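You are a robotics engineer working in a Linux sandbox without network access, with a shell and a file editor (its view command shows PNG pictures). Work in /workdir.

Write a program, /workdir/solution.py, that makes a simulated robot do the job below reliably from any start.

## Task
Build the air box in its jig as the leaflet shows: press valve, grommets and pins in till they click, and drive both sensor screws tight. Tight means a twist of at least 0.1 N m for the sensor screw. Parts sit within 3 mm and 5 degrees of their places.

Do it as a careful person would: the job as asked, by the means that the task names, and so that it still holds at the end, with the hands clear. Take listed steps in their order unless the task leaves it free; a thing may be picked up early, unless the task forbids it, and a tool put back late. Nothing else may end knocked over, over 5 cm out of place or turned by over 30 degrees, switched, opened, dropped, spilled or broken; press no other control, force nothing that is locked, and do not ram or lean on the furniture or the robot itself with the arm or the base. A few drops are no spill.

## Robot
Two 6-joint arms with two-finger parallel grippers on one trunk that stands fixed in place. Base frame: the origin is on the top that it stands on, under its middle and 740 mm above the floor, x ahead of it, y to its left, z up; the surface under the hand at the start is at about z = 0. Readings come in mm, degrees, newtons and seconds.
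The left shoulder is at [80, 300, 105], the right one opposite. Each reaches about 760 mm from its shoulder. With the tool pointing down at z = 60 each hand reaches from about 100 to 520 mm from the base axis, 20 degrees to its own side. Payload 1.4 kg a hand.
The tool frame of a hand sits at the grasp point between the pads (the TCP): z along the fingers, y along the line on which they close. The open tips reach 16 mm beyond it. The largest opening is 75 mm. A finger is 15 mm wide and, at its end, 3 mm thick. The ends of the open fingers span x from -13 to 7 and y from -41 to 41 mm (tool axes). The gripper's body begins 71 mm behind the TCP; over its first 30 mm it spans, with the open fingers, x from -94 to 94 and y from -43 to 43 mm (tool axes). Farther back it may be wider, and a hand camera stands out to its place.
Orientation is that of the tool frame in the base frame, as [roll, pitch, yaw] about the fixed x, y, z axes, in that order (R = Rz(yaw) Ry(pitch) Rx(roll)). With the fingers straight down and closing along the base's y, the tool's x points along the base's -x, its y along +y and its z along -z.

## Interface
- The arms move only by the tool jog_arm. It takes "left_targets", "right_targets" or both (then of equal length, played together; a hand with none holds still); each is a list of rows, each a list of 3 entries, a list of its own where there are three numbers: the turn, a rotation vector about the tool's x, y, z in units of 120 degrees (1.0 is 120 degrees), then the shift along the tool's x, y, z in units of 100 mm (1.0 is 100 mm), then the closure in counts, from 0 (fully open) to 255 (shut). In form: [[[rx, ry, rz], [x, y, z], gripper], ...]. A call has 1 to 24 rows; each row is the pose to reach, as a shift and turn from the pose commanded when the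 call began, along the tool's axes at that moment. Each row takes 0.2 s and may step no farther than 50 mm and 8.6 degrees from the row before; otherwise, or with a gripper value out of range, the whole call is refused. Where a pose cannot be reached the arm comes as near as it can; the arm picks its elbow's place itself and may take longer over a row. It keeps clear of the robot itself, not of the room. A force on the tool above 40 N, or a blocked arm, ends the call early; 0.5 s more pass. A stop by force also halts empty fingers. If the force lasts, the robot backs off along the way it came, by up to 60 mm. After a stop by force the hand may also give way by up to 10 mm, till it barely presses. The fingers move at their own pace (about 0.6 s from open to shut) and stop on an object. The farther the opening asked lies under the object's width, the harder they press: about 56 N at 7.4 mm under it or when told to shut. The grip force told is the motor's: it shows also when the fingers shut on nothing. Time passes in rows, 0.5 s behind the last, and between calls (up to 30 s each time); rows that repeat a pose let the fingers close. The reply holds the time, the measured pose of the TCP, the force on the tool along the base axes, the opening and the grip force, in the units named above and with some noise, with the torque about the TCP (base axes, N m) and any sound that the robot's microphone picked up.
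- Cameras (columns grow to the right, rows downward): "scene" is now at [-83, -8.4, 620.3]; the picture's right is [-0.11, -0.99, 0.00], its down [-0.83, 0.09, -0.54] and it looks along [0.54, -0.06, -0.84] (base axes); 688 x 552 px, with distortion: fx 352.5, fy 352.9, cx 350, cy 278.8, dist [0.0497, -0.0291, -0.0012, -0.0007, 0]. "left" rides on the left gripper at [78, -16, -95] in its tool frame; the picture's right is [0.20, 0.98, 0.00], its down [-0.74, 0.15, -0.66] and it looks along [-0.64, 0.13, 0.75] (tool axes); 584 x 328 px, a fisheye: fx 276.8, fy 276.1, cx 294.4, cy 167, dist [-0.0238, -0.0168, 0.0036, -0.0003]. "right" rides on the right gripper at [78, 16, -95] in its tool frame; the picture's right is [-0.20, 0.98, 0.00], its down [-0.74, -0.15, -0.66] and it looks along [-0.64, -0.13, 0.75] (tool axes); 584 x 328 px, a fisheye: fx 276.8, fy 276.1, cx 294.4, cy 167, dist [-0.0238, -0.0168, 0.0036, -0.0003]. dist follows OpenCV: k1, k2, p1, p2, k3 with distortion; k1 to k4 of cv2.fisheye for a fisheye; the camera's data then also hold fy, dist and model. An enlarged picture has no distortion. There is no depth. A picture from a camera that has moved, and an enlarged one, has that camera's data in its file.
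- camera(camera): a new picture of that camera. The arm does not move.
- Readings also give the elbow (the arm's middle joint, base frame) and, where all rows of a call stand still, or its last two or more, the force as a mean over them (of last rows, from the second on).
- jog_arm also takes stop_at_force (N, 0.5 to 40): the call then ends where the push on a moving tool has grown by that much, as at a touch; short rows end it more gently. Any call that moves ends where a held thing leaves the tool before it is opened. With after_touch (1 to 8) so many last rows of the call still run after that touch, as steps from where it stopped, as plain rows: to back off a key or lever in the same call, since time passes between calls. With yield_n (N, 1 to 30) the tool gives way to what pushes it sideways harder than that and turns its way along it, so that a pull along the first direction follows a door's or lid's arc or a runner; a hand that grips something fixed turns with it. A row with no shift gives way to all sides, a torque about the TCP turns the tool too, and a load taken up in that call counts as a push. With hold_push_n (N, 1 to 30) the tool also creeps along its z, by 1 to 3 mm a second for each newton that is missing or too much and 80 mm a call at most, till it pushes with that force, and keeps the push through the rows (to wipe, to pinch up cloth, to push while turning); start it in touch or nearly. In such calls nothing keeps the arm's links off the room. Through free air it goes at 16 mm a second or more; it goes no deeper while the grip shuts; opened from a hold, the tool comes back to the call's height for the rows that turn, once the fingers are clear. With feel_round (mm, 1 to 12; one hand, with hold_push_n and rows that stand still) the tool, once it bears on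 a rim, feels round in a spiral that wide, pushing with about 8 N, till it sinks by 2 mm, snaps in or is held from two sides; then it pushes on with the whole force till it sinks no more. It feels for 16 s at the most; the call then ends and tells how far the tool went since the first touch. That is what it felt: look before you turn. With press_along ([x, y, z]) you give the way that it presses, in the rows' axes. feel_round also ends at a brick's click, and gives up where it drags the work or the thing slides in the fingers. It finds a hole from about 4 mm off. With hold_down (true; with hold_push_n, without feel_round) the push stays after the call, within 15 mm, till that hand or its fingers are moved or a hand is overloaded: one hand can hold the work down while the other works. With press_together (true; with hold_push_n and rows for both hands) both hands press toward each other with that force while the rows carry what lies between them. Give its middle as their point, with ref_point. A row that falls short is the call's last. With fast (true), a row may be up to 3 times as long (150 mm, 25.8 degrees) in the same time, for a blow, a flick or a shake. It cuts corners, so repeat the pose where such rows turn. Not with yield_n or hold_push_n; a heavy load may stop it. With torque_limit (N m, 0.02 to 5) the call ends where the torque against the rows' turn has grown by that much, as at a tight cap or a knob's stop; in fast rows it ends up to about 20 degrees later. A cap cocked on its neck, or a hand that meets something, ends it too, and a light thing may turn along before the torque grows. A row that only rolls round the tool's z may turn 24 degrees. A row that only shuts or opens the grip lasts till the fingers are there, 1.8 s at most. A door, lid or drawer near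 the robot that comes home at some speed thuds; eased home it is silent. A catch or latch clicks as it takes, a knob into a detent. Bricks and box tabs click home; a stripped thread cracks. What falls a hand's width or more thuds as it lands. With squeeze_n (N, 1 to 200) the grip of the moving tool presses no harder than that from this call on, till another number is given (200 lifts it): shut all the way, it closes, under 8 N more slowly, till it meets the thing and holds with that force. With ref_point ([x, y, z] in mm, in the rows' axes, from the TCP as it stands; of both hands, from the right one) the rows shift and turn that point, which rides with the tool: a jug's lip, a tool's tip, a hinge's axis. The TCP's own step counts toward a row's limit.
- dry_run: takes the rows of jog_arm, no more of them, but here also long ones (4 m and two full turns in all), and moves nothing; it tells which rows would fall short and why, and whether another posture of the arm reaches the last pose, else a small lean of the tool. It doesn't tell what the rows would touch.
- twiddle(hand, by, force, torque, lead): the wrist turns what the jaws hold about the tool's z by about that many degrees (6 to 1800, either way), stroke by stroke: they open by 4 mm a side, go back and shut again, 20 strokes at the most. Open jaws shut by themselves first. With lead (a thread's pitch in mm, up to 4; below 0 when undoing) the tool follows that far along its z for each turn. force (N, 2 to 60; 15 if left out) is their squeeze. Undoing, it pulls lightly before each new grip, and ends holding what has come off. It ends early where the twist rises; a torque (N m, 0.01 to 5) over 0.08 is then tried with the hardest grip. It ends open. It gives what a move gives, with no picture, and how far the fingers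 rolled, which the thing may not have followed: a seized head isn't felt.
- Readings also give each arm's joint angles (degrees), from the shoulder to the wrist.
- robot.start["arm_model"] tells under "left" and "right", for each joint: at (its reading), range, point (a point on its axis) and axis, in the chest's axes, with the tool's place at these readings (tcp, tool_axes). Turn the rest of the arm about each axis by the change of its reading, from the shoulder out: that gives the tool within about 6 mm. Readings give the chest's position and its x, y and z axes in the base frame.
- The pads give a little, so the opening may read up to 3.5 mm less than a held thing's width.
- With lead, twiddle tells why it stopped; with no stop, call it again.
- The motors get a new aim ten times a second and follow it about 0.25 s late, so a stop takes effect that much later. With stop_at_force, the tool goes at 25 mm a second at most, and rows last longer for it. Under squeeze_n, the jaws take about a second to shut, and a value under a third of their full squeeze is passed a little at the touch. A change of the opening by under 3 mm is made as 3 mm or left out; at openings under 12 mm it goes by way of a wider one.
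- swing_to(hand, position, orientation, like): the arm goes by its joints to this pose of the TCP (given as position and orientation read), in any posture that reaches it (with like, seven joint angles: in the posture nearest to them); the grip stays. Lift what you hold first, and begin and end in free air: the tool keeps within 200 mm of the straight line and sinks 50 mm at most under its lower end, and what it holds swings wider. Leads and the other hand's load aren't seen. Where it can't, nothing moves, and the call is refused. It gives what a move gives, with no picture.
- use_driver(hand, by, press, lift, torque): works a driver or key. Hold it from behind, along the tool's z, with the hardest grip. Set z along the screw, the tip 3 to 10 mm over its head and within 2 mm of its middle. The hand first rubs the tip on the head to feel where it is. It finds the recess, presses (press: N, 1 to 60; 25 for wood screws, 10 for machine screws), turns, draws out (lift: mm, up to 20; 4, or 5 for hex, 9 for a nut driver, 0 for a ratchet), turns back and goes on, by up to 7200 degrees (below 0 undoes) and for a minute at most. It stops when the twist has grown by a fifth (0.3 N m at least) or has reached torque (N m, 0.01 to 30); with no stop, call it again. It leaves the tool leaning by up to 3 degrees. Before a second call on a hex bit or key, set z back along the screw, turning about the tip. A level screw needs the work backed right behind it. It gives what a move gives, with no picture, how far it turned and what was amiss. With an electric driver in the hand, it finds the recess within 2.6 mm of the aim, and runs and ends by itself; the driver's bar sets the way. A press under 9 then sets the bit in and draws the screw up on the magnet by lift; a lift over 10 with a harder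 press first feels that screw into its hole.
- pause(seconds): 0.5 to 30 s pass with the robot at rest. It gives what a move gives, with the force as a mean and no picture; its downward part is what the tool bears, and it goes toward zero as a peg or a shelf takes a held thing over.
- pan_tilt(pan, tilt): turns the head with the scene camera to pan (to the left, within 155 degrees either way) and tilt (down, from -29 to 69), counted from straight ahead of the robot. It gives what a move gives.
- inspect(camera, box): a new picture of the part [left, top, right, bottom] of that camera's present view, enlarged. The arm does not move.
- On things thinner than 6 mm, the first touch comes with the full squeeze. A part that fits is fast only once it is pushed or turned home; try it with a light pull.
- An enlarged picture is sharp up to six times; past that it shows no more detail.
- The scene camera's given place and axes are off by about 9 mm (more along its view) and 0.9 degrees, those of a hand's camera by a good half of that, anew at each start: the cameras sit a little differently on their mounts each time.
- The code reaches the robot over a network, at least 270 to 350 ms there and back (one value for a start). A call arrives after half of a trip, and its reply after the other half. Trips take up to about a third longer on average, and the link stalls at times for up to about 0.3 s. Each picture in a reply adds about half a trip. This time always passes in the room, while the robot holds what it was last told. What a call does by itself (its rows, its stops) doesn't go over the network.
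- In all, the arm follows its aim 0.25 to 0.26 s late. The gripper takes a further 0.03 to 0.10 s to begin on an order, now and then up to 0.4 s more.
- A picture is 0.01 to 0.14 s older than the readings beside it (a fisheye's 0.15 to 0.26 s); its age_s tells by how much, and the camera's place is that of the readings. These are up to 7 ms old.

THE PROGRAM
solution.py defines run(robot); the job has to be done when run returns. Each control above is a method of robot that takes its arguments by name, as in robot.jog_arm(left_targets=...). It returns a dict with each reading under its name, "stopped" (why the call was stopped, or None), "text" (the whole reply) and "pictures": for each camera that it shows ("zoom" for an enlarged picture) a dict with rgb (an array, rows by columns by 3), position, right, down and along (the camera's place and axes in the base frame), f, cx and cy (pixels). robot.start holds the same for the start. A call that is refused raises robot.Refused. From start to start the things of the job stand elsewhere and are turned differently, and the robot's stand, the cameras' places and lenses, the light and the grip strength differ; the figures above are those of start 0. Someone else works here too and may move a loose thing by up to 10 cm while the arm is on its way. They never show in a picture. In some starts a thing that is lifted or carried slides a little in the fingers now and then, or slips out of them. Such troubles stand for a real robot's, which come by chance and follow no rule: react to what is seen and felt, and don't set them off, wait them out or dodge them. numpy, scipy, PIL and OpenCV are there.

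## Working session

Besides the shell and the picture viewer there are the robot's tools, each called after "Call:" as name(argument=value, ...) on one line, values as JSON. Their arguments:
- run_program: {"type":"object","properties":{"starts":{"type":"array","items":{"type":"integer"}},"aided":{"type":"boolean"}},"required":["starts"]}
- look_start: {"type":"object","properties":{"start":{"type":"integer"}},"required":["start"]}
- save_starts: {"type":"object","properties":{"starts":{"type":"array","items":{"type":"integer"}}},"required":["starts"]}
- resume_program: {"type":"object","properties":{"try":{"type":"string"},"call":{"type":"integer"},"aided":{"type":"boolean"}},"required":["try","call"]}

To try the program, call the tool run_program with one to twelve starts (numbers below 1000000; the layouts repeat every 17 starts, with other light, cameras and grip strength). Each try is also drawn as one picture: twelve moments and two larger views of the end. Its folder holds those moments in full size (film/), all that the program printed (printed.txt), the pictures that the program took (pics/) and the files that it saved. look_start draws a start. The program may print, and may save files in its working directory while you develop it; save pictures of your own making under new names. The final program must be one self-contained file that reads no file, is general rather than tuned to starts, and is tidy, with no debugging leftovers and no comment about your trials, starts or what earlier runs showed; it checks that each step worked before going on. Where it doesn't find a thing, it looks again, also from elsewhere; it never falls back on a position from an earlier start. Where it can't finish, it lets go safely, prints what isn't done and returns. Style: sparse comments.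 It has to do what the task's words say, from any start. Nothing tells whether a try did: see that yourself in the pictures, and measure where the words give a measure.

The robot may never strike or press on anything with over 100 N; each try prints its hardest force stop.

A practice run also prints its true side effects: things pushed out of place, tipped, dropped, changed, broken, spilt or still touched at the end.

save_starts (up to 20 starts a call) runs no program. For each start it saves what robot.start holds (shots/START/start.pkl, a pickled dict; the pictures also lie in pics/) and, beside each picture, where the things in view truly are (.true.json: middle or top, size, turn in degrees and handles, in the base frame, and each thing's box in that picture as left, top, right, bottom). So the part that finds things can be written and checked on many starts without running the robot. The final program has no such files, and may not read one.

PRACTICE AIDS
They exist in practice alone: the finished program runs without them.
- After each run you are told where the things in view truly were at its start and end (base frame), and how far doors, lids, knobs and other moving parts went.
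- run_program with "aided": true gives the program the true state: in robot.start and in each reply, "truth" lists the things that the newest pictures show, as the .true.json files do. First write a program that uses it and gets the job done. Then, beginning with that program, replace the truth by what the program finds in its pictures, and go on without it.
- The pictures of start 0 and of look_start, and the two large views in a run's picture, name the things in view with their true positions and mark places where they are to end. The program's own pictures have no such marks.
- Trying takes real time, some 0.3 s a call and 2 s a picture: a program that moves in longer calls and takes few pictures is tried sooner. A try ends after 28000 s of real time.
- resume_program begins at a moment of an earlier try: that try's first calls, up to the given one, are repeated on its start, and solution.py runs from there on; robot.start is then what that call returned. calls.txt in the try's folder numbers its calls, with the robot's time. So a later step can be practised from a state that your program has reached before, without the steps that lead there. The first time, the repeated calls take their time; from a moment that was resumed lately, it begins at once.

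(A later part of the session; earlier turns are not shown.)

```bash
cd /workdir; cat src/h_hands.py
```

```text
# ---------------------------------------------------------------- seeing and moving with a hand

SURE = spread((.3, .3, .2, .1, .1, .1))
FIRM = .13


class Lost(Setback):
    """A part is not where it was thought to be."""

    def __init__(self, part):
        super().__init__(f'the {part.kind} is not where it was')
        self.part = part


class Cramped(Setback):
    """There is no room for the hand."""


class Hunch:
    """What a held part may be off by against its seat, most of all along the camera's ray, as weighted samples."""

    def __init__(self, seat, ray, doubt, chance):
        doubt = doubt * chance.choice((1, 2), (3000, 1), p=(.8, .2))
        self.errors = doubt * (chance.normal(0, .8, (3000, 3)) + chance.normal(0, 1.8, (3000, 1)) * ray)
        self.seat, self.weights = seat, np.full(3000, 1 / 3000)

    def best_aim(self):
        """The shift that is likeliest to find the seat, and how unsure its height is."""
        hits = distance.cdist(self.errors[:500, :2], self.errors[:, :2]) < self.seat.mouth - .3
        shares = hits[np.argmax(hits @ self.weights)] * self.weights
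        error = np.average(self.errors, 0, shares)
        return -error, math.sqrt(np.average((self.errors[:, 2] - error[2]) ** 2, 0, shares))

    def enters(self, off):
        return .01 + .9 * expit((self.seat.mouth - norm((self.errors + off)[:, :2], axis=1)) / .3)

    def weigh(self, likelihoods):
        total = self.weights @ likelihoods
        self.weights = self.weights * likelihoods / total
        return total

    def felt(self, off, stop):
        """Takes in where the part came to rest; gives the chance that it is in its seat, no higher than stop."""
        heights, depth = self.errors[:, 2] + off[2], self.seat.depth

        def anywhere(low, high):
            return expit((heights - low) * 2) * expit((high - heights) * 2) / (high - low)

        inside = self.enters(off) * anywhere(-2, stop)
        caught = .3 * np.exp(-.6 * (heights - depth) ** 2) + .3 * anywhere(stop, depth + 2) + 3e-4
        return self.weights @ inside / self.weigh(inside + (1 - .9 * self.enters(off)) * caught)


class Hand(Arm):
    """An arm that knows the bench."""

    def __init__(self, robot, name, bench):
        super().__init__(robot, name)
        self.bench, self.is_parked, self.grey = bench, False, np.zeros(3)
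        self.handicap = {kind: np.zeros(len(grips.poses)) for kind, grips in GRIPS.items()}
        self.grip = self.taken = self.grip_width = self.source = None
        self.chance = np.random.default_rng(1)

    def call(self, control, **arguments):
        try:
            super().call(control, **arguments)
        except Stopped as stop:
            if self.held and 'left the tool' in str(stop):
                self.lose()
            raise

    def lose(self):
        part, self.held = self.held, None
        raise Lost(part)

    def around(self):
        """All that may hide something from the camera."""
        if self.held:
            self.held.T = self.T @ self.grip
        return self.bench.things + [Thing(fingers_shape(self.width), self.T)]

    def load(self):
        if self.held:
            shape = self.held.shape
            return apply(self.grip, shape.points[::1 + len(shape.points) // 150])

    def high(self, azimuth):
        """A posture above all things, as near to this azimuth as the pole allows."""
        return np.array([self.side * max(self.side * azimuth, -40), -5, 85, 65, 0, 0.])

    def travel(self, goal, opening=None, then=()):
        """Goes to these readings along a way that is clear, provided that the postures then are allowed as well."""
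        if np.isnan([goal, *then]).any():
            raise Setback('out of reach')
        if self.is_parked:
            self.is_parked = False
            self.play([self.high(self.q[0]), self.high(goal[0])])
        widest = max(self.width, opening or 0)
        chain = route(self, self.q, goal, self.bench.ground(self.held), widest, self.load())
        if chain is None:
            raise Setback('no clear way')
        pace = 26 if self.held and self.held.kind in LARGE else 38

        def eased(length):
            t = np.linspace(0, 1, math.ceil(length / pace + 2.5) + 1)[1:]
            ramp = min(.5, 2.5 / len(t))
            return length * np.interp(t, *zip(*[(u, np.clip(u, 0, ramp) ** 2 / (2 * ramp) + np.clip(u - ramp, 0, None)
                                                 - np.clip(u - 1 + ramp, 0, None) ** 2 / (2 * ramp))
                                                for u in np.linspace(0, 1, 50)])) / (1 - ramp)

        path = resample(chain, eased)[0]
        self.check(np.array([*path[::-1 - len(path) // 12][::-1], *then]), widest)
        self.steer(path, rest=3, opening=opening)

    def rise(self, height):
        self.steer(climb(self, self.q, np.linspace(0, height, 5)[1:])[1:])

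    def park(self):
        """Swings the arm out of the head's view."""
        if not self.is_parked:
            try:
                self.travel(self.high(self.q[0]))
            except Setback:
                self.rise(80)
            self.play([self.high(self.q[0]), self.high(145 * self.side), np.array([145 * self.side, 25, 60, 85, 0, 0])])
            self.is_parked = True

    def find_eye(self, views):
        """Where the camera sits on the hand, from how the open fingers show in it."""
        fingers = Thing(fingers_shape(self.width), inv(self.eye))
        fingers.cov = spread((8, 8, 12, .7, .7, .7))
        for view in views:
            view.T = pose()
        if len(views) == 1:
            starts = []
            for depth in range(-20, 21, 4):
                fingers.T = shifted(inv(self.given_eye), inv(self.given_eye)[:3, 3] * depth / 125)
                points, tangents = views[0].visible(fingers, (), 200)
                shifts = np.c_[grid(16, 1.), np.zeros(len(grid(16, 1.)))]
                scores = views[0].scores(apply(fingers.T, points), tangents @ fingers.T[:3, :3].T, shifts, 3)
                starts.append((scores.max(), shifted(fingers.T, shifts[scores.argmax()])))
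            fit_best(views[0], fingers, (), [T for _, T in sorted(starts, key=lambda s: -s[0])[:4]])
        fingers.T = pose(fingers.T[:3, 3], inv(self.given_eye)[:3, :3])
        refine([(view, fingers) for view in views], [fingers], (), (3, 2, 1.5, 1, 1))
        self.eye = inv(fingers.T)
        return views[-1].support(fingers)[0]

    def landmarks(self, view, others, unsure=()):
        return [t for t in self.bench.all(*PLATES, *LARGE) + [t for t in self.bench.fitted if t.kind == 'sensor']
                if t is not self.held and t not in unsure and len(view.visible(t, others)[0]) > 30]

    def lock_on(self, view, others, unsure):
        """Brings the camera near to its true pose, from several starts unless one of them fits well."""
        start, results = view.T, []
        view.cov = view.cov + spread((1.5, 1.5, 1.5, .25, .25, .25))
        doubt = math.sqrt(np.linalg.eigvalsh(view.cov[3:, 3:]).max())
        for k, view.T in enumerate([start] + scattered(start, .6 * view.cov, 8)):
            marks = self.landmarks(view, others, unsure)
            if marks:
                if k:
                    aim_view(view, marks, others, 4 * doubt + .5, np.linspace(-2, 2, 5) * min(doubt, 2.5))
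                refine([(view, t) for t in marks], [view], others, (8, 5, 5, 3, 3, 1.5)[2 * (doubt < .7):] + (1.5,), [start])
                scores = np.array([view.support(t, others, 1.5 + (doubt > .7)) for t in marks])
                results.append((np.average(scores[:, 0], weights=scores[:, 1] + 1) + .02 * (k == 0), view.T))
            if not results or max(r[0] for r in results) > (.65 if k > 1 else .72 if k else .85):
                break
        view.T = max(results, key=lambda r: r[0])[1] if results else start

    def locate(self, view, others, unsure=()):
        """Fits the camera and the large things in view to one another; gives those that were seen."""
        view.T, view.cov, _ = self.camera()
        prior = view.T
        self.lock_on(view, others, unsure)
        if self.calibrated:
            self.P[self.LOCAL, self.LOCAL] += np.diag(between(prior, view.T) ** 2) / 2
        view.cov, marks = self.camera()[1], self.landmarks(view, others, unsure)
        while marks:
            free = [view] + marks
            before = [x.T for x in free]
            cov = refine([(view, t) for t in marks], free, others, means=[prior] + before[1:])
            seen = [t for t in marks if view.support(t, others)[0] > .45]
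            if len(seen) == len(marks):
                self.learn(view.T, cov[:6, :6])
                for k, t in enumerate(marks, 1):
                    t.cov = cov[6 * k:6 * k + 6, 6 * k:6 * k + 6] * .9 + .1 * t.cov + .3 * SURE
                break
            for x, T in zip(free, before):
                x.T = T
            marks = seen
        view.T = self.camera()[0]
        return marks

    def outlooks(self, points, farthest):
        """Postures high over the bench, and which of the points the camera would have before it in each."""
        q = self.chance.uniform((-60, -10, 60, 35, -40, -90), (100, 50, 140, 82, 40, 90), (3000, 6)) * (self.side, 1, 1, 1, 1, 1)
        q = q[self.bench.ground().clearance(self, q, OPEN, care=3) > 45]
        cameras = self.frames(q)[-1] @ self.eye
        p = (points - cameras[:, None, :3, 3]) @ cameras[:, :3, :3]
        return q, (norm(p[..., :2], axis=2) < .5 * p[..., 2]) & (p[..., 2] < farthest)

    def calibrate(self):
        """Looks at the large things from several postures, until the hand's true place is known."""
        views, good = [], 0
        q, shown = self.outlooks(np.vstack([apply(t.T, t.shape.points[::len(t.shape.points) // 40])
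                                            for t in self.bench.all(*PLATES, *LARGE)]), 430)
        counts = np.sort(shown.sum(1))[::-1]
        q = q[np.argsort(-shown.sum(1))[:np.clip(np.sum(counts > .4 * counts[0]), 12, 150)]]
        for _ in range(9):
            gains = [np.linalg.slogdet(J @ self.P @ J.T + SURE)[1] for J in (self.model(x)[1] for x in q)]
            k = np.argmax(gains - norm(q - self.q, axis=1) / 80)
            self.travel(q[k], OPEN)
            q = np.delete(q, k, 0)
            view = self.picture(self.T[:3, 3])
            if self.find_eye(views + [view]) > .5:
                views.append(view)
                good += bool(self.locate(view, self.around()))
            if good >= 4:
                self.calibrated = True
                return
        raise Setback(f'the {self.name} hand does not find itself in its pictures')

    def look(self, *unsure, near=None):
        """Fits the hand's place and its load's to a picture, and to an enlarged one of a small load or of a point."""
        view = self.picture(self.T[:3, 3])
        self.grey = grey_point(view, self.grey)
        if self.held and self.held.kind in SMALL:
            near = apply(self.T @ self.grip, self.held.shape.middle)
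        if near is not None:
            self.locate(view, self.around(), unsure)
            view = self.picture(near, 45)
        if self.held:
            self.see_grip(view)
        self.locate(view, self.around(), unsure)
        return view

    def sweep(self, points):
        """Looks for the missing small parts at these points; gives the points that the hand cannot see."""
        q, shown = self.outlooks(points, 330)
        worth = np.ones(len(points))
        while (shown @ worth).max(initial=0) > 6 and any(map(self.bench.missing, SMALL)):
            k = np.argmax(shown @ worth / (1 + norm(q - self.q, axis=1) / 300))
            self.travel(q[k], OPEN)
            view, others = self.look(), self.around()
            self.bench.find_table(from_above(view, coloured(view, 'mat', self.grey)))
            self.bench.find_small([view], self.picture, self.grey, others[-1:])
            worth[shown[k]] *= .4 * hidden(view.T[:3, 3], points[shown[k]], others)
            shown[k] = False
        return points[worth > 0]

    def see_grip(self, view):
        """Finds how the load sits between the fingers, starting from how it was taken."""
        part, others = self.held, self.around()
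        if self.width < self.grip_width - 4.5:
            self.lose()
        if len(view.visible(part, others)[0]) < .6 * len(view.visible(part, others[-1:])[0]):
            return
        between_pads, part.T = self.T @ pose(PAD, rx(-90)), self.T @ self.taken
        before, lever, ray = part.T, carried(part.T[:3, 3] - apply(self.T, PAD)), unit(part.middle - view.T[:3, 3])
        # Seen end on, a round part shows little of how it leans.
        free = .1 if part.kind in HEADS and abs(ray @ before[:3, 2]) > .9 else 1
        part.cov = lever @ spread(np.r_[1.5, .7, 1.5, free * np.array([1.5, 3, 1.5])], self.T) @ lever.T
        starts = [before] + best_of(search(view, part, others, 3, (-3 * free, 0, 3 * free), 2, between_pads), 2)
        support = near = fit_best(view, part, others, starts, .005)
        if support < .7:
            best, part.T = part.T, before
            turns = np.arange(-60, 61, 3 if part.kind in LARGE else 6) if free == 1 else [0]
            support = fit_best(view, part, others, best_of(search(view, part, others, 12, turns, 5, between_pads), 5))
            if support < near + .15:
                support, part.T = near, best
        if support > (.68 if part.kind in LARGE and support == near else .5):
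            moved = part.middle - apply(before, part.shape.middle)
            slid = norm(np.r_[np.cross(ray, moved), between(before, part.T)[3:] / 2]) > 3.5
            if part.kind not in LARGE and not slid:
                # One picture tells little of how far away a small thing is.
                part.T = shifted(part.T, -.8 * (ray @ moved) * ray)
            self.grip = inv(self.T) @ part.T
            self.taken = self.grip if slid else self.taken
        self.around()

    def see_part(self, part):
        """Finds a loose part again near where it was; tells whether it lies much as was thought."""
        view = self.look(part, near=part.middle if part.kind == 'screw' else None)
        others, large, before = self.around(), part.kind in LARGE, part.T
        part.cov = spread((3, 3, 1, .3, .3, 2) if large else (3, 3, .6, 1.5, 1.5, 8))
        upright = part.kind in HEADS and abs(part.T[2, 2]) > .95
        turns = [0] if upright else (-4, -2, 0, 2, 4) if large else range(-30, 31, 6)
        support = fit_best(view, part, others, best_of(search(view, part, others, 10, turns, 3), 3))
        if support < .8 and not large:
            rival, match = self.bench.match(view, part.kind, view.project(apply(before, part.shape.middle)),
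                                            self.bench.ground(*self.bench.loose(*SMALL)), [t for t in others if t is not part])
            if rival > support + .05:
                support, part.T = rival, match.T
        if support < .5:
            part.T = before
            self.bench.mistakes.append(part.middle)
< truncated lines 298-331 >
...), (10, 20, 30, 42) if screw else (10, 20) if round_ else (3, 6), (3.5, 9)):
                part.T = raised(home @ tip @ pose(R=rot(rz(way) @ (tilt, 0, 0))) @ inv(tip), height)
                found += search(view, part, others, 1.5 if round_ else 3)
            lever = carried(-tip[:3, 3])
            part.cov = lever @ spread((.7, .7, 2, 4, 4, .1) if round_ else (2, 2, 3, 4, 4, 2)) @ lever.T
            leaning = fit_best(view, part, others, best_of(found, 6))
            support, part.T = (leaning, part.T) if leaning > support + .12 else (support, straight)
        if support > .5 and (part.kind in ('housing', 'cover', 'screw')
                             or self.bench.colour_share(view, part, self.grey, others) > .3):
            return True
        part.T = before
        return False

    def tool_for(self, part, T, G, width, push=0., lift=30., slack=3.5, like=None):
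        """The best tool pose for holding a part by the grip G with the part at T; one much like a known one will do."""
        grips = Grips([(G, width, 0.)], GRIPS[part.kind].angles)
        tools = T @ grips.turns @ G
        changes = np.array([norm(between(self.T if like is None else like, tool)) for tool in tools])
        if like is not None and changes.min() < 7:
            return tools[changes.argmin()]
        costs = grip_costs(self, part.kind, T, self.bench.ground(part), push, lift, grips, slack)[0]
        if not np.isfinite(costs.min()):
            raise Cramped(f'no room for the hand at the {part.kind}')
        return tools[np.argmin(costs + changes * (.001 if like is None else .2))]

    def way_in(self, part, tool, width):
        """The tool's pose, shifted aside if need be, and the opening that keep the fingers farthest from a part."""
        spares = opening_for(part.kind, width) - width - np.array([0, 3.5, 7])
        gaps, tools, openings = map(np.array, zip(*[
            (gap, tool @ pose((0, side * (spare / 2 - gap), 0)), width + spare)
            for spare in spares for gap in np.linspace(spare / 2, .4, 6) for side in (1, -1)]))
        ground, q = self.bench.ground(part), self.reach(tools)
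        k = np.argmax(gaps - sum(9 * ~(ground.clearance(self, q, openings, care=care) > -3) for care in (0, -1)))
        return tools[k], openings[k]

    def pick(self, part, k, slack):
        """Takes a part up by its k-th grip, unless it turns out to lie otherwise than planned."""
        G, width = GRIPS[part.kind].poses[k], GRIPS[part.kind].widths[k]
        tool = self.tool_for(part, part.T, G, width, slack=slack)
        above = max(30, apply(part.T, part.shape.corners)[:, 2].max() + 12 - apply(tool, TIP)[:, 2].min())
        self.travel(climb(self, self.joints(tool), [above])[1], opening_for(part.kind, width), [self.joints(tool)])
        if not self.see_part(part):
            return
        tool, opening = self.way_in(part, self.tool_for(part, part.T, G, width, slack=slack, like=tool), width)
        self.line(raised(tool, above - 16), opening=opening)
        self.settle(raised(tool, above - 16), weights=np.diag([1, 1, .3, .3, .3, .3]), within=1, tries=2)
        self.line(tool, 7)
        self.settle(tool, weights=np.diag([1, 1, 1, .3, .3, .3]), within=1, tries=2)
        off = between(inv(G), inv(self.T) @ tool @ inv(G)) * (1, 0, 1, 0, 1, 0)
        self.shut()
        if not width - 4 < self.width < width + 3:
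            self.let_go()
            raise Lost(part)
        self.held, self.grip_width, self.source = part, width, part.T
        self.grip = self.taken = nudged(inv(G), off)
        self.rise(28)
        self.look()

    def shut(self):
        """Shuts the fingers; their knock on a thin wall may stop the call."""
        try:
            self.fingers(0)
        except Stopped:
            self.fingers(0)

    def let_go(self, rise=30):
        part, self.held = self.held, None
        if part:
            part.T = self.T @ self.grip
        self.bench.jostle()
        self.play([self.q + self.lag(0)] * 3, [self.opening] * 2 + [max(self.width + 7, 12)])
        self.rise(rise)

    def set_down(self, T):
        part = self.held
        tool = self.tool_for(part, T, inv(self.grip), self.grip_width)
        self.travel(self.joints(raised(tool, 22)), then=[self.joints(tool)])
        self.look()
        tool = self.tool_for(part, T, inv(self.grip), self.grip_width, like=tool)
        self.line(raised(tool, 5), 8)
        self.settle(raised(tool, 5), weights=np.diag([.3, .3, 1, .4, .4, .1]), within=1, tries=2)
        self.line(raised(tool, -1), 3)
        self.let_go()
        part.T = T

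    def insert(self, host, seat, goal):
        """Feels the held part into its seat, presses it as hard as the grip allows and lets go; tells whether it clicked."""
        part, place, self.sounds = self.held, inv(host.T) @ goal, ''
        tool = self.tool_for(part, goal, inv(self.grip), self.grip_width, seat.push, seat.lift)
        self.travel(self.joints(raised(tool, seat.lift)), then=[self.joints(tool)])
        for doubt in (1, 1.4, 1.8):
            for first in (True, False):
                self.look()
                tool = self.tool_for(part, host.T @ place, inv(self.grip), self.grip_width, lift=seat.depth + 3, like=tool)
                if first:
                    self.line(raised(tool, seat.depth + 7), 8)
            if self.feel_way(tool, seat, host.T[:3, 1] * (-1 if seat.at[1] > 0 else 1), doubt):
                self.let_go(min(seat.lift + 10, 30))
                return self.clicked
            self.bench.jostle()
            self.line(raised(tool, seat.depth + 9), free=False)
        raise Setback(f'the {part.kind} does not go in')

    def feel_way(self, tool, seat, inward, doubt):
        """Tries the held part at the likeliest places round the tool's pose at home; tells whether it went in.

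        Where the picture leaves its height open, a long shank first touches the face beside the hole.
        """
        tip = apply(self.grip, (0, 0, self.held.shape.corners[:, 2].min()))
        hunch = Hunch(seat, tool[:3, :3] @ unit(tip - self.eye[:3, 3]), doubt, self.chance)

        def off():
            return apply(self.T, tip) - apply(tool, tip) + .6 * UP

        for attempt in range(8):
            shift, unsure = hunch.best_aim()
            beside = not attempt and (seat.kind == 'screw' or seat.kind == 'pin' and unsure > 1.2)
            aim = shifted(tool, shift + beside * 6.5 * inward)
            if seat.kind == 'housing':
                self.cant_in(aim, seat.depth)
            else:
                self.tap(aim, tip, seat.depth, unsure)
            tapped, small = off(), seat.kind in SMALL
            if not small and tapped[2] - shift[2] < seat.depth - 2:
                with suppress(Stopped):
                    self.line(raised(aim, -1), 5, free=False)
            if beside:
                self.stir(aim, tip, 1, 2.5, 0)
            for turn in range(6 * (not beside and (small or off()[2] - shift[2] > seat.stop))):
                height = off()[2] - shift[2]
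                self.stir(aim, tip, np.clip(height + 1.5, 1, 7), 2.5 * small, 1.5 if seat.push else 1.1)
                now = off()[2] - shift[2]
                if self.clicked or now < 1.2 or now > height - 2 and (turn or seat.push or now > seat.depth - 2):
                    break
            likely = hunch.felt(off(), seat.stop)
            if seat.push and likely > .15 and not self.clicked:
                if not self.press(aim, tip, seat.push):
                    return False
            if self.clicked or likely > (.9 if small else .5):
                return True
            hunch.weigh(1 - .9 * hunch.enters(tapped))
        return False

    @property
    def clicked(self):
        return bool(re.search('snap|click', self.sounds))

    def tap(self, tool, tip, depth, unsure):
        """Brings the held part over the mouth of its seat, and lowers it a little way in with one joint alone."""
        kind, over = self.held.kind, 4 + 1.3 * unsure
        q = self.joints(raised(tool, depth - 1))
        rate = jacobian(self.frames(q), apply(tool, tip))[2, 1]
        above = self.model(q + (0, over / rate, 0, 0, 0, 0))[0]
        self.line(above, 4, free=self.T[2, 3] > above[2, 3] - 2)
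        self.settle(above, tip, np.diag([1, 1, .25, 1, 1, 1.3] if kind in LARGE else [1, 1, .25, .2, .2, .02 if kind in HEADS else .4]),
                    .6, 4)
        sink = (apply(tool, tip)[2] + depth - 4.5 - .7 * unsure - apply(self.T, tip)[2]) / rate
        with suppress(Stopped):
            self.steer([self.q + (0, sink * k / 4, 0, 0, 0, 0) for k in (1, 2, 3, 4)], free=False)

    def cant_in(self, tool, depth):
        """Lowers a held box corner first between its stops, pushes it into that corner and levels it."""
        box = tool @ self.grip

        def canted(x, y, share=1.):
            return box @ pose(R=rot((-5 * share * y, 3 * share * x, 0))) @ inv(self.grip)

        corner = max(itertools.product((-1, 1), repeat=2),
                     key=lambda c: min(leeway(self.reach(raised(canted(*c), depth + 12))), 10) + 4 * self.chance.random())
        way = box[:3, :2] @ corner
        above = shifted(canted(*corner), (depth + 12) * UP - 4.5 * way)
        self.line(above, 4)
        self.settle(above, self.grip[:3, 3], np.diag([1, 1, .25, 1, 1, 1.3]), 1, 3)
        push = wind_up(self.frames(self.q), way, box[:3, 3])
        with suppress(Stopped):
            self.line(raised(above, -15), 4, free=False)
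            self.line(shifted(canted(*corner), (depth - 4) * UP + 2 * way), 1.5, free=False, push=push)
            self.line(shifted(tool, (depth - 9) * UP + 1.5 * way), 1, free=False, push=push)

    def stir(self, tool, tip, sink, force, sway):
        """Lowers a point of the tool and bears down on it, while a sideways force goes round to free it from edges."""
        point = apply(self.T, tip)
        start = shifted(tool, point - apply(tool, tip))
        path = [self.joints(raised(start, -sink * min(k / 8, 1))) for k in range(1, 12)]
        forces = [rz(50 * k) @ (sway * (k < 9), 0, -force) for k in range(11)]
        with suppress(Stopped):
            self.steer(path, rest=1, free=False, push=wind_up(self.frames(self.q), np.array(forces), point))

    def press(self, tool, tip, most):
        """Pushes a point of the tool down, harder and harder, until something clicks; tells whether it kept its footing."""
        point, home = apply(self.T, tip), apply(tool, tip)
        q = self.joints(shifted(tool, point - home - np.clip(point[2] - home[2], 0, 6) * UP))
        with suppress(Stopped):
            for force in np.linspace(0, most, math.ceil(most / 7) + 1)[1:]:
                self.steer([q], rest=3, free=False, push=wind_up(self.frames(q), -force * UP, point))
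                now = apply(self.T, tip)
                footing = norm((now - point)[:2]) < 9 and now[2] > home[2] - 7
                if self.clicked or not footing:
                    return self.clicked or footing
        return True

    def touch_for(self, part, force):
        """The cost and the pose of the shut fingers for pressing on a part's top."""
        T = pose(apply(part.T, TOPS[part.kind]))
        costs = grip_costs(self, part.kind, T, self.bench.ground(), force, 15, TOUCHES, 2.5)
        k, s = np.unravel_index(costs.argmin(), costs.shape)
        return costs[k, s], T @ TOUCHES.turns[s] @ TOUCHES.poses[k]

    def push_down(self, part, force, high):
        """Presses a part that stands this high with the shut fingers; tells whether it clicked."""
        tool = self.touch_for(part, force)[1]
        tip, self.sounds = apply(inv(tool) @ part.T, TOPS[part.kind]), ''
        self.travel(self.joints(raised(tool, 14)), 0, [self.joints(tool)])
        self.look()
        self.line(raised(tool, 4), 6)
        self.settle(raised(tool, 4), tip, np.diag([1, 1, .3, .1, .1, .1]), .8, 3)
        self.line(raised(tool, -2.5), 3, free=False)
        self.stir(tool, tip, 2, 4, 1.5)
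        self.press(raised(tool, -high - 1), tip, force)
        self.bench.jostle()
        self.steer([self.q], rest=0, free=False)
        self.rise(25)
        return self.clicked

    def turn_screw(self, cover, hole, tools, height, strokes, push):
        """Turns a screw whose head is this high over the flange, stroke by stroke; tells whether it got tight."""
        tools, middle = inv(cover.T) @ tools, len(tools) // 2
        self.travel(climb(self, self.joints(cover.T @ tools[middle]), [height + 16])[1], ROUND_SCREW)
        self.look(near=apply(cover.T, (*hole, FLANGE)))
        tools, foot = cover.T @ tools, apply(cover.T, (*hole, FLANGE))
        self.line(raised(tools[middle], height + 7))
        self.settle(raised(tools[middle], height + 7), apply(inv(tools[middle]), foot), np.diag([1, 1, .3, .3, .3, .1]), .6, 4)
        tools = tools[np.linspace(0, len(tools) - 1, math.ceil(len(tools) / 1.75)).round().astype(int)]
        level = np.array([self.joints(T) for T in tools])
        rates = np.array([[self.joints(shifted(T, v)) for T in tools] for v in np.eye(3)]) - level
        bear = np.array([wind_up(self.frames(q), -push * UP, foot) for q in level])
        sinks = (angle(tools[0, :3, 1], tools[-1, :3, 1]) - 10) / 360
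        fix, trim, idle, firm, misses = np.zeros(3), -.5, None, 0, 0
        try:
            for _ in range(strokes):
                aim = (max(height - 2.8, 0) + trim) * UP
                path = level + np.tensordot(aim + fix, rates, 1)
                if idle is None:
                    self.steer([path[len(path) // 2]], free=False)
                    self.stroke(path, ROUND_SCREW)
                    idle = self.twist
                self.stroke(path[::-1], ROUND_SCREW)
                fix = np.clip(fix - .5 * (apply(self.T @ inv(tools[0]), foot) - foot - aim), -2, 2)
                if self.stroke(path, 0, bear * (height > 5)) and 7 < self.width < 11.5:
                    firm = firm + 1 if height < 3 and self.twist - idle > FIRM else 0
                    height, misses = max(0, height - sinks), 0
                else:
                    trim, misses = trim + (.7 if self.width > 11 else -.7), misses + 1
                if firm == 3 or misses == 3:
                    break
            return firm == 3
        finally:
            self.steer([self.q], rest=0, free=False)
            self.fingers(ROUND_SCREW)
            self.rise(20)

    def stroke(self, path, opening, push=0.):
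        """Sets the fingers to an opening and follows a path from its nearest posture on; tells whether it got through."""
        first = np.argmin(norm(path - self.q, axis=1))
        aims = list(path + [self.lag(way) for way in np.sign(np.gradient(path, axis=0))] + push)[first:]
        eased = [path[first] + self.lag(0)] * 2
        with suppress(Stopped):
            self.play(eased + aims[1:] + aims[-1:] * 2, [min(self.opening, opening)] + [opening] * (len(aims) + 2))
            return True
```

```bash
cd /workdir; cat src/i_job.py; cat dev/h.py
```

```text
# ---------------------------------------------------------------- the job

class Job:
    def __init__(self, robot):
        self.bench = Bench(robot)
        self.hands = [Hand(robot, name, self.bench) for name in ('left', 'right')]
        self.hand, self.tried, self.seated = None, set(), {}

    def steps(self):
        return ([('find the parts', self.take_stock)]
                + [(f'fit the {seat.kind}', partial(self.fit, seat)) for seat in SEATS]
                + [('tighten a screw', partial(self.tighten, seat)) for seat in SEATS if seat.kind == 'screw'])

    def persist(self, step, tries=8):
        """Does a step, starting afresh with a look at the bench whenever it goes wrong; tells whether it got done."""
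        for attempt in range(tries):
            try:
                if attempt:
                    self.recover()
                    self.bench.survey()
                step()
                return True
            except Exception as setback:
                print('Setback:', setback)
                if isinstance(setback, Lost):
                    self.forget(setback.part)
        return False

    def forget(self, part):
        self.seated = {seat: p for seat, p in self.seated.items() if p is not part}
        self.bench.things = [t for t in self.bench.things if t is not part]
        self.bench.fitted = list(self.seated.values())

    def recover(self):
        """Puts down what is held and takes both arms away."""
        for hand in self.hands:
            if hand.held:
                self.put_away(hand)
            hand.park()

    def finish(self):
        """Leaves the hands empty and clear, whatever else went wrong."""
        for hand in self.hands:
            for _ in range(3):
                with suppress(Exception):
                    if hand.held:
                        self.put_away(hand)
            for _ in range(3):
                with suppress(Exception):
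                    hand.park()

    def put_away(self, hand):
        part = hand.held
        hand.rise(15)
        hand.look()
        ground, grips = self.bench.ground(part), Grips([(inv(hand.grip), hand.grip_width, 0.)], GRIPS[part.kind].angles)
        places = [(cost, T) for cost, T, _, _ in self.spots(part)]
        places += [(10, shifted(resting(part.kind, rz(yaw) @ part.T[:3, :3]), T[:3, 3] * (1, 1, 0)))
                   for _, T in places[::8] for yaw in (0, 45, -45, 90, -90)]
        if apply(hand.source, part.shape.corners)[:, 2].min() < 3:
            places.append((0 if part.kind in LARGE else 12, hand.source))
        if not places:
            raise Setback('no bare place on the bench')
        hand.set_down(min(places, key=lambda p: p[0] + norm(between(part.T, p[1])) / 200
                          + grip_costs(hand, part.kind, p[1], ground, grips=grips, slack=3).min())[1])

    def use(self, hand):
        """Clears the bench for this hand; tells whether it was ready for work."""
        self.hand = hand
        for other in self.hands:
            if other is not hand:
                other.park()
        if hand.calibrated:
            return True
        hand.calibrate()
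        return False

    def best_hand(self, option):
        """The hand with the cheapest (cost, plan), made ready, and its plan."""
        while True:
            (cost, plan), hand = min(((option(h), h) for h in self.hands), key=lambda o: o[0][0] + (o[1] is not self.hand))
            if not np.isfinite(cost):
                raise Setback('neither hand can get there')
            if self.use(hand):
                return hand, plan

    def watch(self, part, shunned=()):
        hand, q = self.best_hand(lambda h: h.vantage(part, shunned))
        hand.travel(q, 30)
        return hand

    def gauge(self, part, home):
        """How far a part is off its place, as a nudge; it is lost if it is seen there from neither of two sides."""
        shunned = []
        for _ in range(2):
            hand = self.watch(part, shunned)
            if hand.gauge(part, home):
                return between(home, part.T)
            shunned.append(hand.camera()[0][:3, 3])
        raise Lost(part)

    def take_stock(self):
        self.recover()
        self.bench.survey()
        for screw in self.bench.loose('screw'):
            self.watch(screw).see_part(screw)

    def sweep(self, where):
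        """Looks with the hands for missing parts, at the chosen ones of the points that are not plainly bare."""
        points = SPOTS[::3, ::3][~self.bench.mat[::3, ::3]]
        points = points[(points[:, 0] > 30) & (norm(np.abs(points[:, :2]) - (60, 300), axis=1) < 560)]
        points[:, 2] = self.bench.ground().height(points) + 6
        points = points[where(points) & (points[:, 2] < 30)]
        for hand in sorted(self.hands, key=lambda h: -h.side * self.bench.one('jig').T[1, 3]):
            if len(points) > 6 and any(map(self.bench.missing, SMALL)):
                self.use(hand)
                points = hand.sweep(points)

    def home(self, seat):
        return self.bench.one(seat.host).T @ pose(seat.at)

    def goals(self, seat):
        """Ways into a seat: straight, and for parts with a long shank also a little tilted."""
        home, tip = self.home(seat), pose((0, 0, SHAPES[seat.kind].corners[:, 2].min()))
        tilts = [rot(rz(a) @ (6, 0, 0)) for a in range(0, 360, 45) if seat.kind in ('pin', 'screw')]
        return [(0, home, seat.push, seat.lift)] + [(9, home @ tip @ pose(R=R) @ inv(tip), seat.push, seat.lift) for R in tilts]

    def finished_box(self):
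        """What is yet to stand in the jig."""
        things = {'jig': self.bench.one('jig')}
        for seat in SEATS:
            things[seat.kind] = Thing(SHAPES[seat.kind], things[seat.host].T @ pose(seat.at), seat.kind)
        return [things[kind] for kind in (*LARGE, 'sensor')]

    def stops(self, part):
        ground, large = self.bench.ground(part, extra=self.finished_box()), part.kind in LARGE
        spots = free_spots(ground, self.bench.mat, 58 if large else part.shape.radius, self.hands,
                           self.bench.one('jig').T[:2, 3], 24 if large else 7)
        return [(release, rest) for release, rest in stops_for(part.kind, spots)
                if ground.height(points := apply(rest, part.shape.points), 2).max() < 1 and self.bench.on_table(points).all()]

    def plan(self, part, goals, slack):
        return cheapest_way(self.hands, part.kind, part.T, goals, self.stops(part), self.bench.ground(part), self.hand, slack)

    def fetch(self, parts, goals):
        """Takes up the part that is easiest to bring to one of the goals; gives the hand and that goal's pose."""
        slack = 2.5
        for _ in range(14):
            ways = [(way, part) for part in parts if (way := self.plan(part, goals(), slack))]
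            if not ways and slack > 8:
                break
            if not ways:
                slack *= 2
                continue
            (_, ((hand, k, T), *later)), part = min(ways, key=lambda w: w[0][0])
            if self.use(hand):
                blame = np.exp(-.1 * (np.arange(len(hand.handicap[part.kind])) - k) ** 2)
                hand.handicap[part.kind] += 3 * blame
                with suppress(Cramped):
                    hand.pick(part, k, slack + 1)
                    hand.handicap[part.kind] -= 3 * blame
                if hand.held and not later:
                    return hand, T
                if hand.held:
                    hand.set_down(T)
                    hand.see_part(part)
                    parts = [part]
        raise Setback(f'no way to move the {parts[0].kind}')

    def in_the_way(self):
        """The small parts that lie on the jig, or so near that the box would bar the way to them."""
        jig, box = self.bench.one('jig'), self.finished_box()
        for part in self.bench.loose(*SMALL):
            beside = np.abs(apply(inv(jig.T), part.middle)[:2]) - (148, 88)
            if np.all(beside < 8):
                yield part
            elif np.all(beside < 120):
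                now, then = (min(grip_costs(hand, part.kind, part.T, ground, slack=2.5).min() for hand in self.hands)
                             for ground in (self.bench.ground(part), self.bench.ground(part, extra=box)))
                if then > now + 3:
                    yield part

    def make_room(self):
        self.sweep(lambda points: np.all(np.abs(apply(inv(self.bench.one('jig').T), points)[:, :2]) < (190, 130), 1))
        for part in list(self.in_the_way()):
            self.clear_away(part)

    def clear_away(self, part):
        hand, T = self.fetch([part], partial(self.spots, part))
        hand.set_down(T)
        hand.see_part(part)

    def spots(self, part):
        return [(4 * (not np.allclose(release, rest)), release, 0, 30) for release, rest in self.stops(part)]

    def candidates(self, kind):
        """The loose parts of a kind, searched for if none is known."""
        if not self.bench.loose(kind):
            self.recover()
            self.bench.survey()
        if not self.bench.loose(kind) and kind in SMALL:
            self.sweep(lambda points: points[:, 0] < 660)
        if not self.bench.loose(kind):
            self.bench.mat[:] = False
            raise Setback(f'no {kind} is to be seen')
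        return self.bench.loose(kind)

    def occupant(self, seat):
        """The part that an earlier attempt has left in a seat, if any."""
        part = Thing(SHAPES[seat.kind], self.home(seat), seat.kind)
        near = [t for t in self.bench.loose(seat.kind) if norm(t.middle - part.middle) < 25]
        if seat not in self.tried or not (near or self.bench.missing(seat.kind)):
            return None
        before = self.bench.things
        self.bench.things = [t for t in before if t not in near] + [part]
        try:
            self.gauge(part, part.T)
            return part
        except Lost:
            self.bench.things = before
            return near[0] if near else None

    def fit(self, seat):
        if seat in self.seated:
            return
        if seat.host != 'jig' and not self.bench.all(seat.host):
            raise Setback(f'the {seat.host} is missing')
        if seat.kind == 'housing' and seat not in self.tried:
            self.make_room()
        part = self.occupant(seat)
        for attempt in range(4):
            clicked = False
            if attempt or not part:
                if part and part.kind in HEADS:
                    self.clear_away(part)
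                hand, goal = self.fetch([part] if part else self.candidates(seat.kind), partial(self.goals, seat))
                part = hand.held
                self.tried.add(seat)
                clicked = hand.insert(self.bench.one(seat.host), seat, goal)
            elif norm(between(self.home(seat), part.T)[:2]) > 6:
                continue
            if self.secure(part, seat, clicked):
                self.seated[seat] = part
                return self.bench.fitted.append(part)
        raise Setback(f'the {seat.kind} is not home')

    def secure(self, part, seat, clicked):
        """Presses on a part's top unless it has clicked, is seen to be home or lies askew; tells whether it is home."""
        for force in (28, 36, 44, 0):
            home = self.home(seat)
            if clicked and seat.push:
                part.T = home
                return True
            if seat.kind == 'filter' and home[:3, 0] @ part.T[:3, 0] < 0:
                home = home @ pose(R=rz(180))
            off = self.gauge(part, home)
            high = off[2] + norm(off[3:5]) * DEG * part.shape.radius / 2 * (seat.kind not in HEADS)
            if norm(off[:2]) > 3 or norm(off[3:5]) > 12 or abs(off[5]) > 4 and seat.kind not in HEADS:
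                return False
            if high < 1.5 and not (seat.push and force == 28):
                part.T = pose(part.T[:3, 3] - off[2] * UP, rz(off[5]) @ home[:3, :3])
                part.cov = spread((.7, .7, .3, .15, .15, .4))
                return True
            if force:
                force = force if seat.push else force / 3
                hand, _ = self.best_hand(lambda h: h.touch_for(part, force))
                clicked = hand.push_down(part, force, max(off[2], 0))
        return False

    def tighten(self, seat):
        """Turns a screw down with the fingers, checking now and then that it sinks."""
        self.fit(seat)
        screw, cover, hole = self.seated[seat], self.bench.one('cover'), seat.at[:2]
        height, push, tight = seat.at[2] - FLANGE, 5, False
        for attempt in range(14):
            before, height = height, self.gauge(screw, self.home(seat))[2] + seat.at[2] - FLANGE
            if tight and height < 1.5:
                return
            if height > 6 and 0 < attempt and before - height < .3:
                push = min(push + 2, 12)
            foot, ground = apply(cover.T, (*hole, FLANGE)), self.bench.ground(screw)
            hand, tools = self.best_hand(lambda h: widest_stroke(h, foot, ground))
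            turn = 700 if height > 6 else 360 * height + 700
            tight = hand.turn_screw(cover, hole, tools, max(height, 0), math.ceil(turn / (4 * len(tools) - 10)), push)
        raise Setback('the screw does not get tight')


def run(robot):
    job = Job(robot)
    steps = job.steps()
    while steps and job.persist(steps[0][1]):
        del steps[0]
    job.finish()
    print('Not done:', ', '.join(name for name, _ in steps)) if steps else print('The air box is built.')
"""dev harness: logging, overlays, checkpoints"""
from lay import *
import os,time,gzip,traceback,resource
T0=time.time(); R_=[None]
def fm(x):
    if isinstance(x,np.ndarray): return '['+' '.join(f'{v:.1f}' for v in x.ravel())+']'
    if isinstance(x,(float,np.floating)): return f'{x:.2f}'
    return str(x)
def log(*a):
    with open('log.txt','a') as f: print(f'{R_[0].n if R_[0] else 0:4d}',*map(fm,a),file=f)
def things_of(r):
    t=r.get('truth',[]); return t.get('things',[]) if isinstance(t,dict) else t
class Rec:
    def __init__(s,robot): s.robot=robot; s.start=robot.start; s.Refused=robot.Refused; s.n=0; s.last=robot.start; s.truth=[]; s.t=0; R_[0]=s
    def __getattr__(s,n):
        def f(**k):
            s.n+=1
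            if time.time()-T0>LIMIT[0]: raise KeyboardInterrupt('time cap')
            r=getattr(s.robot,n)(**k); s.last=r; s.t=r.get('time_s',s.t)
            if n in('inspect','camera'): s.truth=things_of(r)
            return r
        return f
def tr(part,T=None):
    """truth minus belief"""
    T=part.T if T is None else T; m=apply(T,part.shape.middle)
    c=[t for t in R_[0].truth if NAMES.get(t['name'])==part.kind]
    if not c: return ''
    t=min(c,key=lambda t:norm(np.array(t['centre'])-m))
    tilt=angle(T[:3,2],UP)
    yaw='' if part.kind in HEADS else f" dyaw {wrap(t['yaw']-heading(T[:3,0])):.0f}"
    return f"TRUE-est {fm(np.array(t['centre'])-m)} tilt {t['tilt']}/{tilt:.0f}{yaw}"
def snap(hand,view,tag):
    os.makedirs('ov',exist_ok=True); o=hand.around()
    cv2.imwrite(f'ov/{view.n:04d}_{tag}.jpg',overlay(view,[t for t in hand.bench.things if t.kind in SHAPES and t.kind not in('pole','base')]+o[-1:],o,1.4)[...,::-1],[1,85])
def around(cls,name,before=None,after=None):
    f=getattr(cls,name)
    def g(self,*a,**k):
        x=before(self,*a,**k) if before else None
        try: r=f(self,*a,**k)
        except Exception as e:
            if after: after(self,e,x,*a,**k)
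            raise
        if after: after(self,r,x,*a,**k)
        return r
    setattr(cls,name,g)
def instrument(robot):
    ok=lambda r: not isinstance(r,Exception)
    around(Hand,'locate',lambda s,v,*a: s.camera()[0],lambda s,r,T,v,o,*a: ok(r) and log('      locate',s.name[0],between(T,v.T),*[f'{x.kind[:3]}{v.support(x,o)[0]:.2f}' for x in r]))
    def pic(s,v,x,*a):
        if not ok(v): return
        v.n=robot.n; s._v=v; os.makedirs('st',exist_ok=True)
        d={k:getattr(s,k) for k in ('name','x','P','q','way','eye','given_eye','grip','taken','grip_width','width','grey')}
        B=s.bench
        pickle.dump(dict(arm=d,held=B.things.index(s.held) if s.held else None,things=[(t.kind,t.T,t.cov,t in B.fitted) for t in B.things],truth=robot.truth,pic=dict(f=v.f,cx=v.c[0]+.5,cy=v.c[1]+.5)),open(f'st/{v.n:04d}.pkl','wb'))
    around(Arm,'picture',None,pic)
    around(Hand,'look',None,lambda s,r,x,*a,**k: ok(r) and not a and snap(s,r,s.name[0]+'_look'))
    def seen(s,r,T,p):
        log('    see',p.kind,r if not ok(r) or not r else '',between(T,p.T),'sup',s._v.support(p,s.around())[0],tr(p)); snap(s,s._v,s.name[0]+'_see')
    around(Hand,'see_part',lambda s,p:p.T,seen)
    def gauged(s,r,x,p,home):
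        log('    gauge',p.kind,r,between(home,p.T),'sup',s._v.support(p,s.around())[0],tr(p)); snap(s,s._v,s.name[0]+'_gauge')
    around(Hand,'gauge',None,gauged)
    around(Hand,'see_grip',lambda s,v:s.grip,lambda s,r,G,v: (log('    grip',between(G,s.grip),'sup',s._v.support(s.held,s.around())[0] if s.held else r,'w',s.width,tr(s.held,s.T@s.grip) if s.held else ''),s._v is not v and snap(s,s._v,s.name[0]+'_grip')))
    around(Arm,'settle',None,lambda s,r,x,*a,**k: log('      settle',r))
    around(Hand,'find_eye',None,lambda s,r,x,v: log('      eye',r,between(s.given_eye,s.eye)))
    around(Hand,'calibrate',lambda s: log('  calibrate',s.name))
    around(Hand,'sweep',lambda s,p: log('  sweep',s.name,len(p),[k for k in SMALL if s.bench.missing(k)]))
    around(Hand,'pick',lambda s,p,k,sl: log('  pick',s.name,p.kind,'k',k,'at',p.middle,'tilt',round(angle(p.T[:3,2],UP)),*['slack',sl]*(sl>4)),lambda s,r,x,p,k,sl: not s.held and log('  pick ->',r,'w',s.width))
    around(Hand,'way_in',None,lambda s,r,x,p,tool,w: ok(r) and log('    way_in lean',round(angle(tool[:3,2],-UP)),'aside',norm(r[0][:3,3]-tool[:3,3]),'spare',r[1]-w))
    around(Hand,'shut',None,lambda s,r,x: log('    shut',s.width))
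    around(Hand,'set_down',lambda s,T: log('  set_down',T[:3,3],'tilt',round(angle(T[:3,2],UP))))
    around(Hand,'insert',lambda s,h,seat,g: log('  insert',seat.kind,'tilt',round(angle(g[:3,2],UP))))
    def now(s,tool,tip):
        keep=robot.truth; robot.truth=things_of(robot.last) or keep
        out=[apply(s.T,tip)-apply(tool,tip),between(tool,s.T)[3:],s.sounds.replace('heard: ',' '),tr(s.held,s.T@s.grip) if s.held else '']; robot.truth=keep
        return out
    around(Hand,'feel_way',lambda s,tool,seat,i,d: log('  feel_way',d,'ray',tool[:3,:3]@unit(PAD-s.eye[:3,3]),'lean',round(angle(tool[:3,2],-UP))),lambda s,r,*a: log('  feel_way ->',r,s.clicked))
    around(Hand,'tap',None,lambda s,r,x,tool,tip,d,u: log('    tap',*now(s,tool,tip)))
    around(Hand,'stir',None,lambda s,r,x,tool,tip,*a: log('    stir',*now(s,tool,tip)))
    around(Hand,'press',None,lambda s,r,x,tool,tip,most: log('    press',most,r,*now(s,tool,tip)))
    around(Hunch,'felt',None,lambda s,r,x,off,stop: log('   felt',off,'P',r,'err',s.weights@s.errors))
    around(Hand,'push_down',lambda s,p,f,h: log('  push_down',s.name,p.kind,f,h))
    around(Hand,'turn_screw',lambda s,c,h,t,height,n,push: log('  turn_screw',s.name,'h',height,'strokes',n,'window',4*len(t),'push',push,'lean',round(angle(t[0][:3,2],-UP)*np.sign(t[0][2,0]))),lambda s,r,*a: log('  turn_screw ->',r))
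    def stroked(s,r,x,path,opening,*a):
        e=between(s.model(path[-1],s.way)[0]@pose((1,0,14)),s.T@pose((1,0,14)))[:3]; cover=s.bench.one('cover'); p=apply(inv(cover.T),apply(s.T,TIP)); low=p[p[:,2].argmin()]-(0,0,FLANGE)
        t=[t['centre'][2] for t in things_of(robot.last) if NAMES.get(t['name'])=='screw']
        log('      back' if opening else '      stroke','w',s.width,'M',s.twist,'err',e,'tip',low,t,r)
    around(Hand,'stroke',None,stroked)
    around(Hand,'cant_in',None,lambda s,r,x,tool,d: log('    cant',*now(s,tool,s.grip[:3,3])))
    around(Job,'plan',lambda *a: time.process_time(),lambda s,r,t,p,g,sl: log('      plan',p.kind,p.middle,f'{time.process_time()-t:.1f}s',*([r[0]]+[f"{a.name[0]}{angle(GRIPS[p.kind].poses[k][:3,2],-UP):.0f}" for a,k,T in r[1]] if r and ok(r) else [r])))
    def surveyed(s,r,x):
        log('  survey',r or '',*[f'MISSING {k}' for k in (*PLATES,*LARGE,*SMALL) if s.missing(k)])
        full=robot.truth
        for t in s.loose(*LARGE,*SMALL):
            robot.truth=s._truth; d=tr(t)
            c=[u for u in s._truth if NAMES.get(u['name'])==t.kind]
            if not c or min(norm(np.array(u['centre'])-t.middle) for u in c)>3: log('    found',t.kind,t.middle,d)
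    around(Bench,'survey',None,surveyed)
    around(Bench,'find_table',lambda s,m: setattr(s,'_truth',robot.truth))
    def called(s,r,x,*a,**k):
        ex=[l for l in robot.last['text'].splitlines() if not l.startswith(('left_','right_','time_s','chest','head','truth','left joints','right joints'))]
        if ex or not ok(r): log('    TEXT',str(ex[:3])[:200],r or '')
    around(Arm,'call',None,called)
    around(Job,'recover',lambda s: log('  recover'))
    import builtins; p=builtins.print
    def pr(*a,**k):
        if 'file' not in k:
            log('!!',*a)
            if sys.exc_info()[1]: log('   at',*[f.name for f in traceback.extract_tb(sys.exc_info()[2]) if f.name!='g']); isinstance(sys.exc_info()[1],Setback) or log('CRASH',traceback.format_exc()[-900:])
        p(*a,**k)
    builtins.print=pr

import glob as G
def rundir(run): return f'/workdir/runs/{run}' if isinstance(run,str) else sorted(G.glob(f'/workdir/runs/*_start{run}'))[-1]
def picfile(run,n):
    run=rundir(run); calls=[int(l.split()[0]) for l in open(run+'/calls.txt') if 'inspect' in l]
    files=sorted(G.glob(run+'/pics/*_zoom.png'),key=lambda f:int(os.path.basename(f).split('_')[0]))
    return files[calls.index(n)-len(calls)]
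def restore(run,n):
    file=picfile(run,n); run=rundir(run)
    d=pickle.load(open(f'{run}/st/{n:04d}.pkl','rb'))
    class R: start=pickle.load(open('/workdir/shots/0/start.pkl','rb'))
    job=Job(R); b=job.bench; b.things=[]
    for k,T,c,f in d['things']:
        t=Thing(SHAPES[k],T,k); t.cov=c; b.things.append(t)
        if f: b.fitted.append(t)
    h=job.hands[d['arm']['name']=='right']; h.__dict__.update(d['arm']); h.held=b.things[d['held']] if d['held'] is not None else None
    p=d['pic']; p['rgb']=cv2.imread(file)[...,::-1].copy()
    def picture(*a):
        v=View(p,None); v.T,v.cov,_=h.camera(); h._v=v; return v
    h.picture=picture; R_[0]=R; R.truth=d['truth']; R.n=n; h.job=job
    return h,picture()

class _P(pickle.Pickler):
    def persistent_id(s,o):
        if isinstance(o,Rec): return 'robot'
        if isinstance(o,Shape):
            for k,v in SHAPES.items():
                if v is o: return k
        if isinstance(o,View): return 'none'
def checkpoint(robot,job,i):
    os.makedirs('cp',exist_ok=True)
    for t in job.bench.things: t.relief=None
    with gzip.open(f'cp/{i}.pkl','wb',1) as f: _P(f).dump((job,robot.n))
def load(robot,path):
    class U(pickle.Unpickler):
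        def persistent_load(s,k): return robot if k=='robot' else None if k=='none' else SHAPES[k]
    return U(gzip.open(path)).load()
def verdict(robot):
    T=things_of(robot.inspect(camera='scene',box=[0,0,688,552]))
    s=int(os.getcwd().split('start')[-1].split('_')[0]); dx,dy=SHIFT[s%17]
    for t in T:
        if t['name'] in NAMES: log('END',NAMES[t['name']],np.array(t['centre'])-(335+dx,-100+dy,0),t['yaw'],t['tilt'],t['foot_top_z'])
def mosaic(robot,job):
    if not robot.start.get('truth'): return
    s=int(os.getcwd().split('start')[-1].split('_')[0]); f=f'/workdir/mos/{s}.pkl'
    if any(int(os.path.basename(g)[:-4])%17==s%17 for g in G.glob('/workdir/mos/*.pkl')): return
    job.recover(); tiles=[]; T=[]
    for b in [[0,0,688,552]]+[[x,y,x+120,y+96] for x in np.linspace(0,568,6).tolist() for y in (182,274,365,456)]:
        r=robot.inspect(camera='scene',box=b); p=dict(r['pictures']['zoom']); p['rgb']=cv2.imencode('.png',p['rgb'])[1]; tiles.append((b,p)); T+=things_of(r)
    pickle.dump(dict(start=robot.start,truth=T,tiles=tiles),open(f,'wb'))
def main(robot,cp=None,last=99,skip=()):
    robot=Rec(robot); first=0
    if cp: job,robot.n=load(robot,cp); first=int(os.path.basename(cp)[:-4])
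    else: job=Job(robot)
    instrument(robot)
    try:
        for i,(name,step) in list(enumerate(job.steps()))[first:last+1]:
            if i in skip: continue
            if i==0: mosaic(robot,job)
            checkpoint(robot,job,i)
            log('STEP',i,name,f'robot {robot.t:.0f}s real {time.time()-T0:.0f}s cpu {time.process_time():.0f}s mem {resource.getrusage(0).ru_maxrss//1024}')
            if not job.persist(step,TRIES[0]): log('GAVE UP',name); break
        else: checkpoint(robot,job,i+1); log('STEP',i+1,'end',f'robot {robot.t:.0f}s real {time.time()-T0:.0f}s cpu {time.process_time():.0f}s')
        if last==99: job.finish()
        verdict(robot)
    except BaseException: log('CRASH',traceback.format_exc()[-1500:])
TRIES=[3]; LIMIT=[5400]
```

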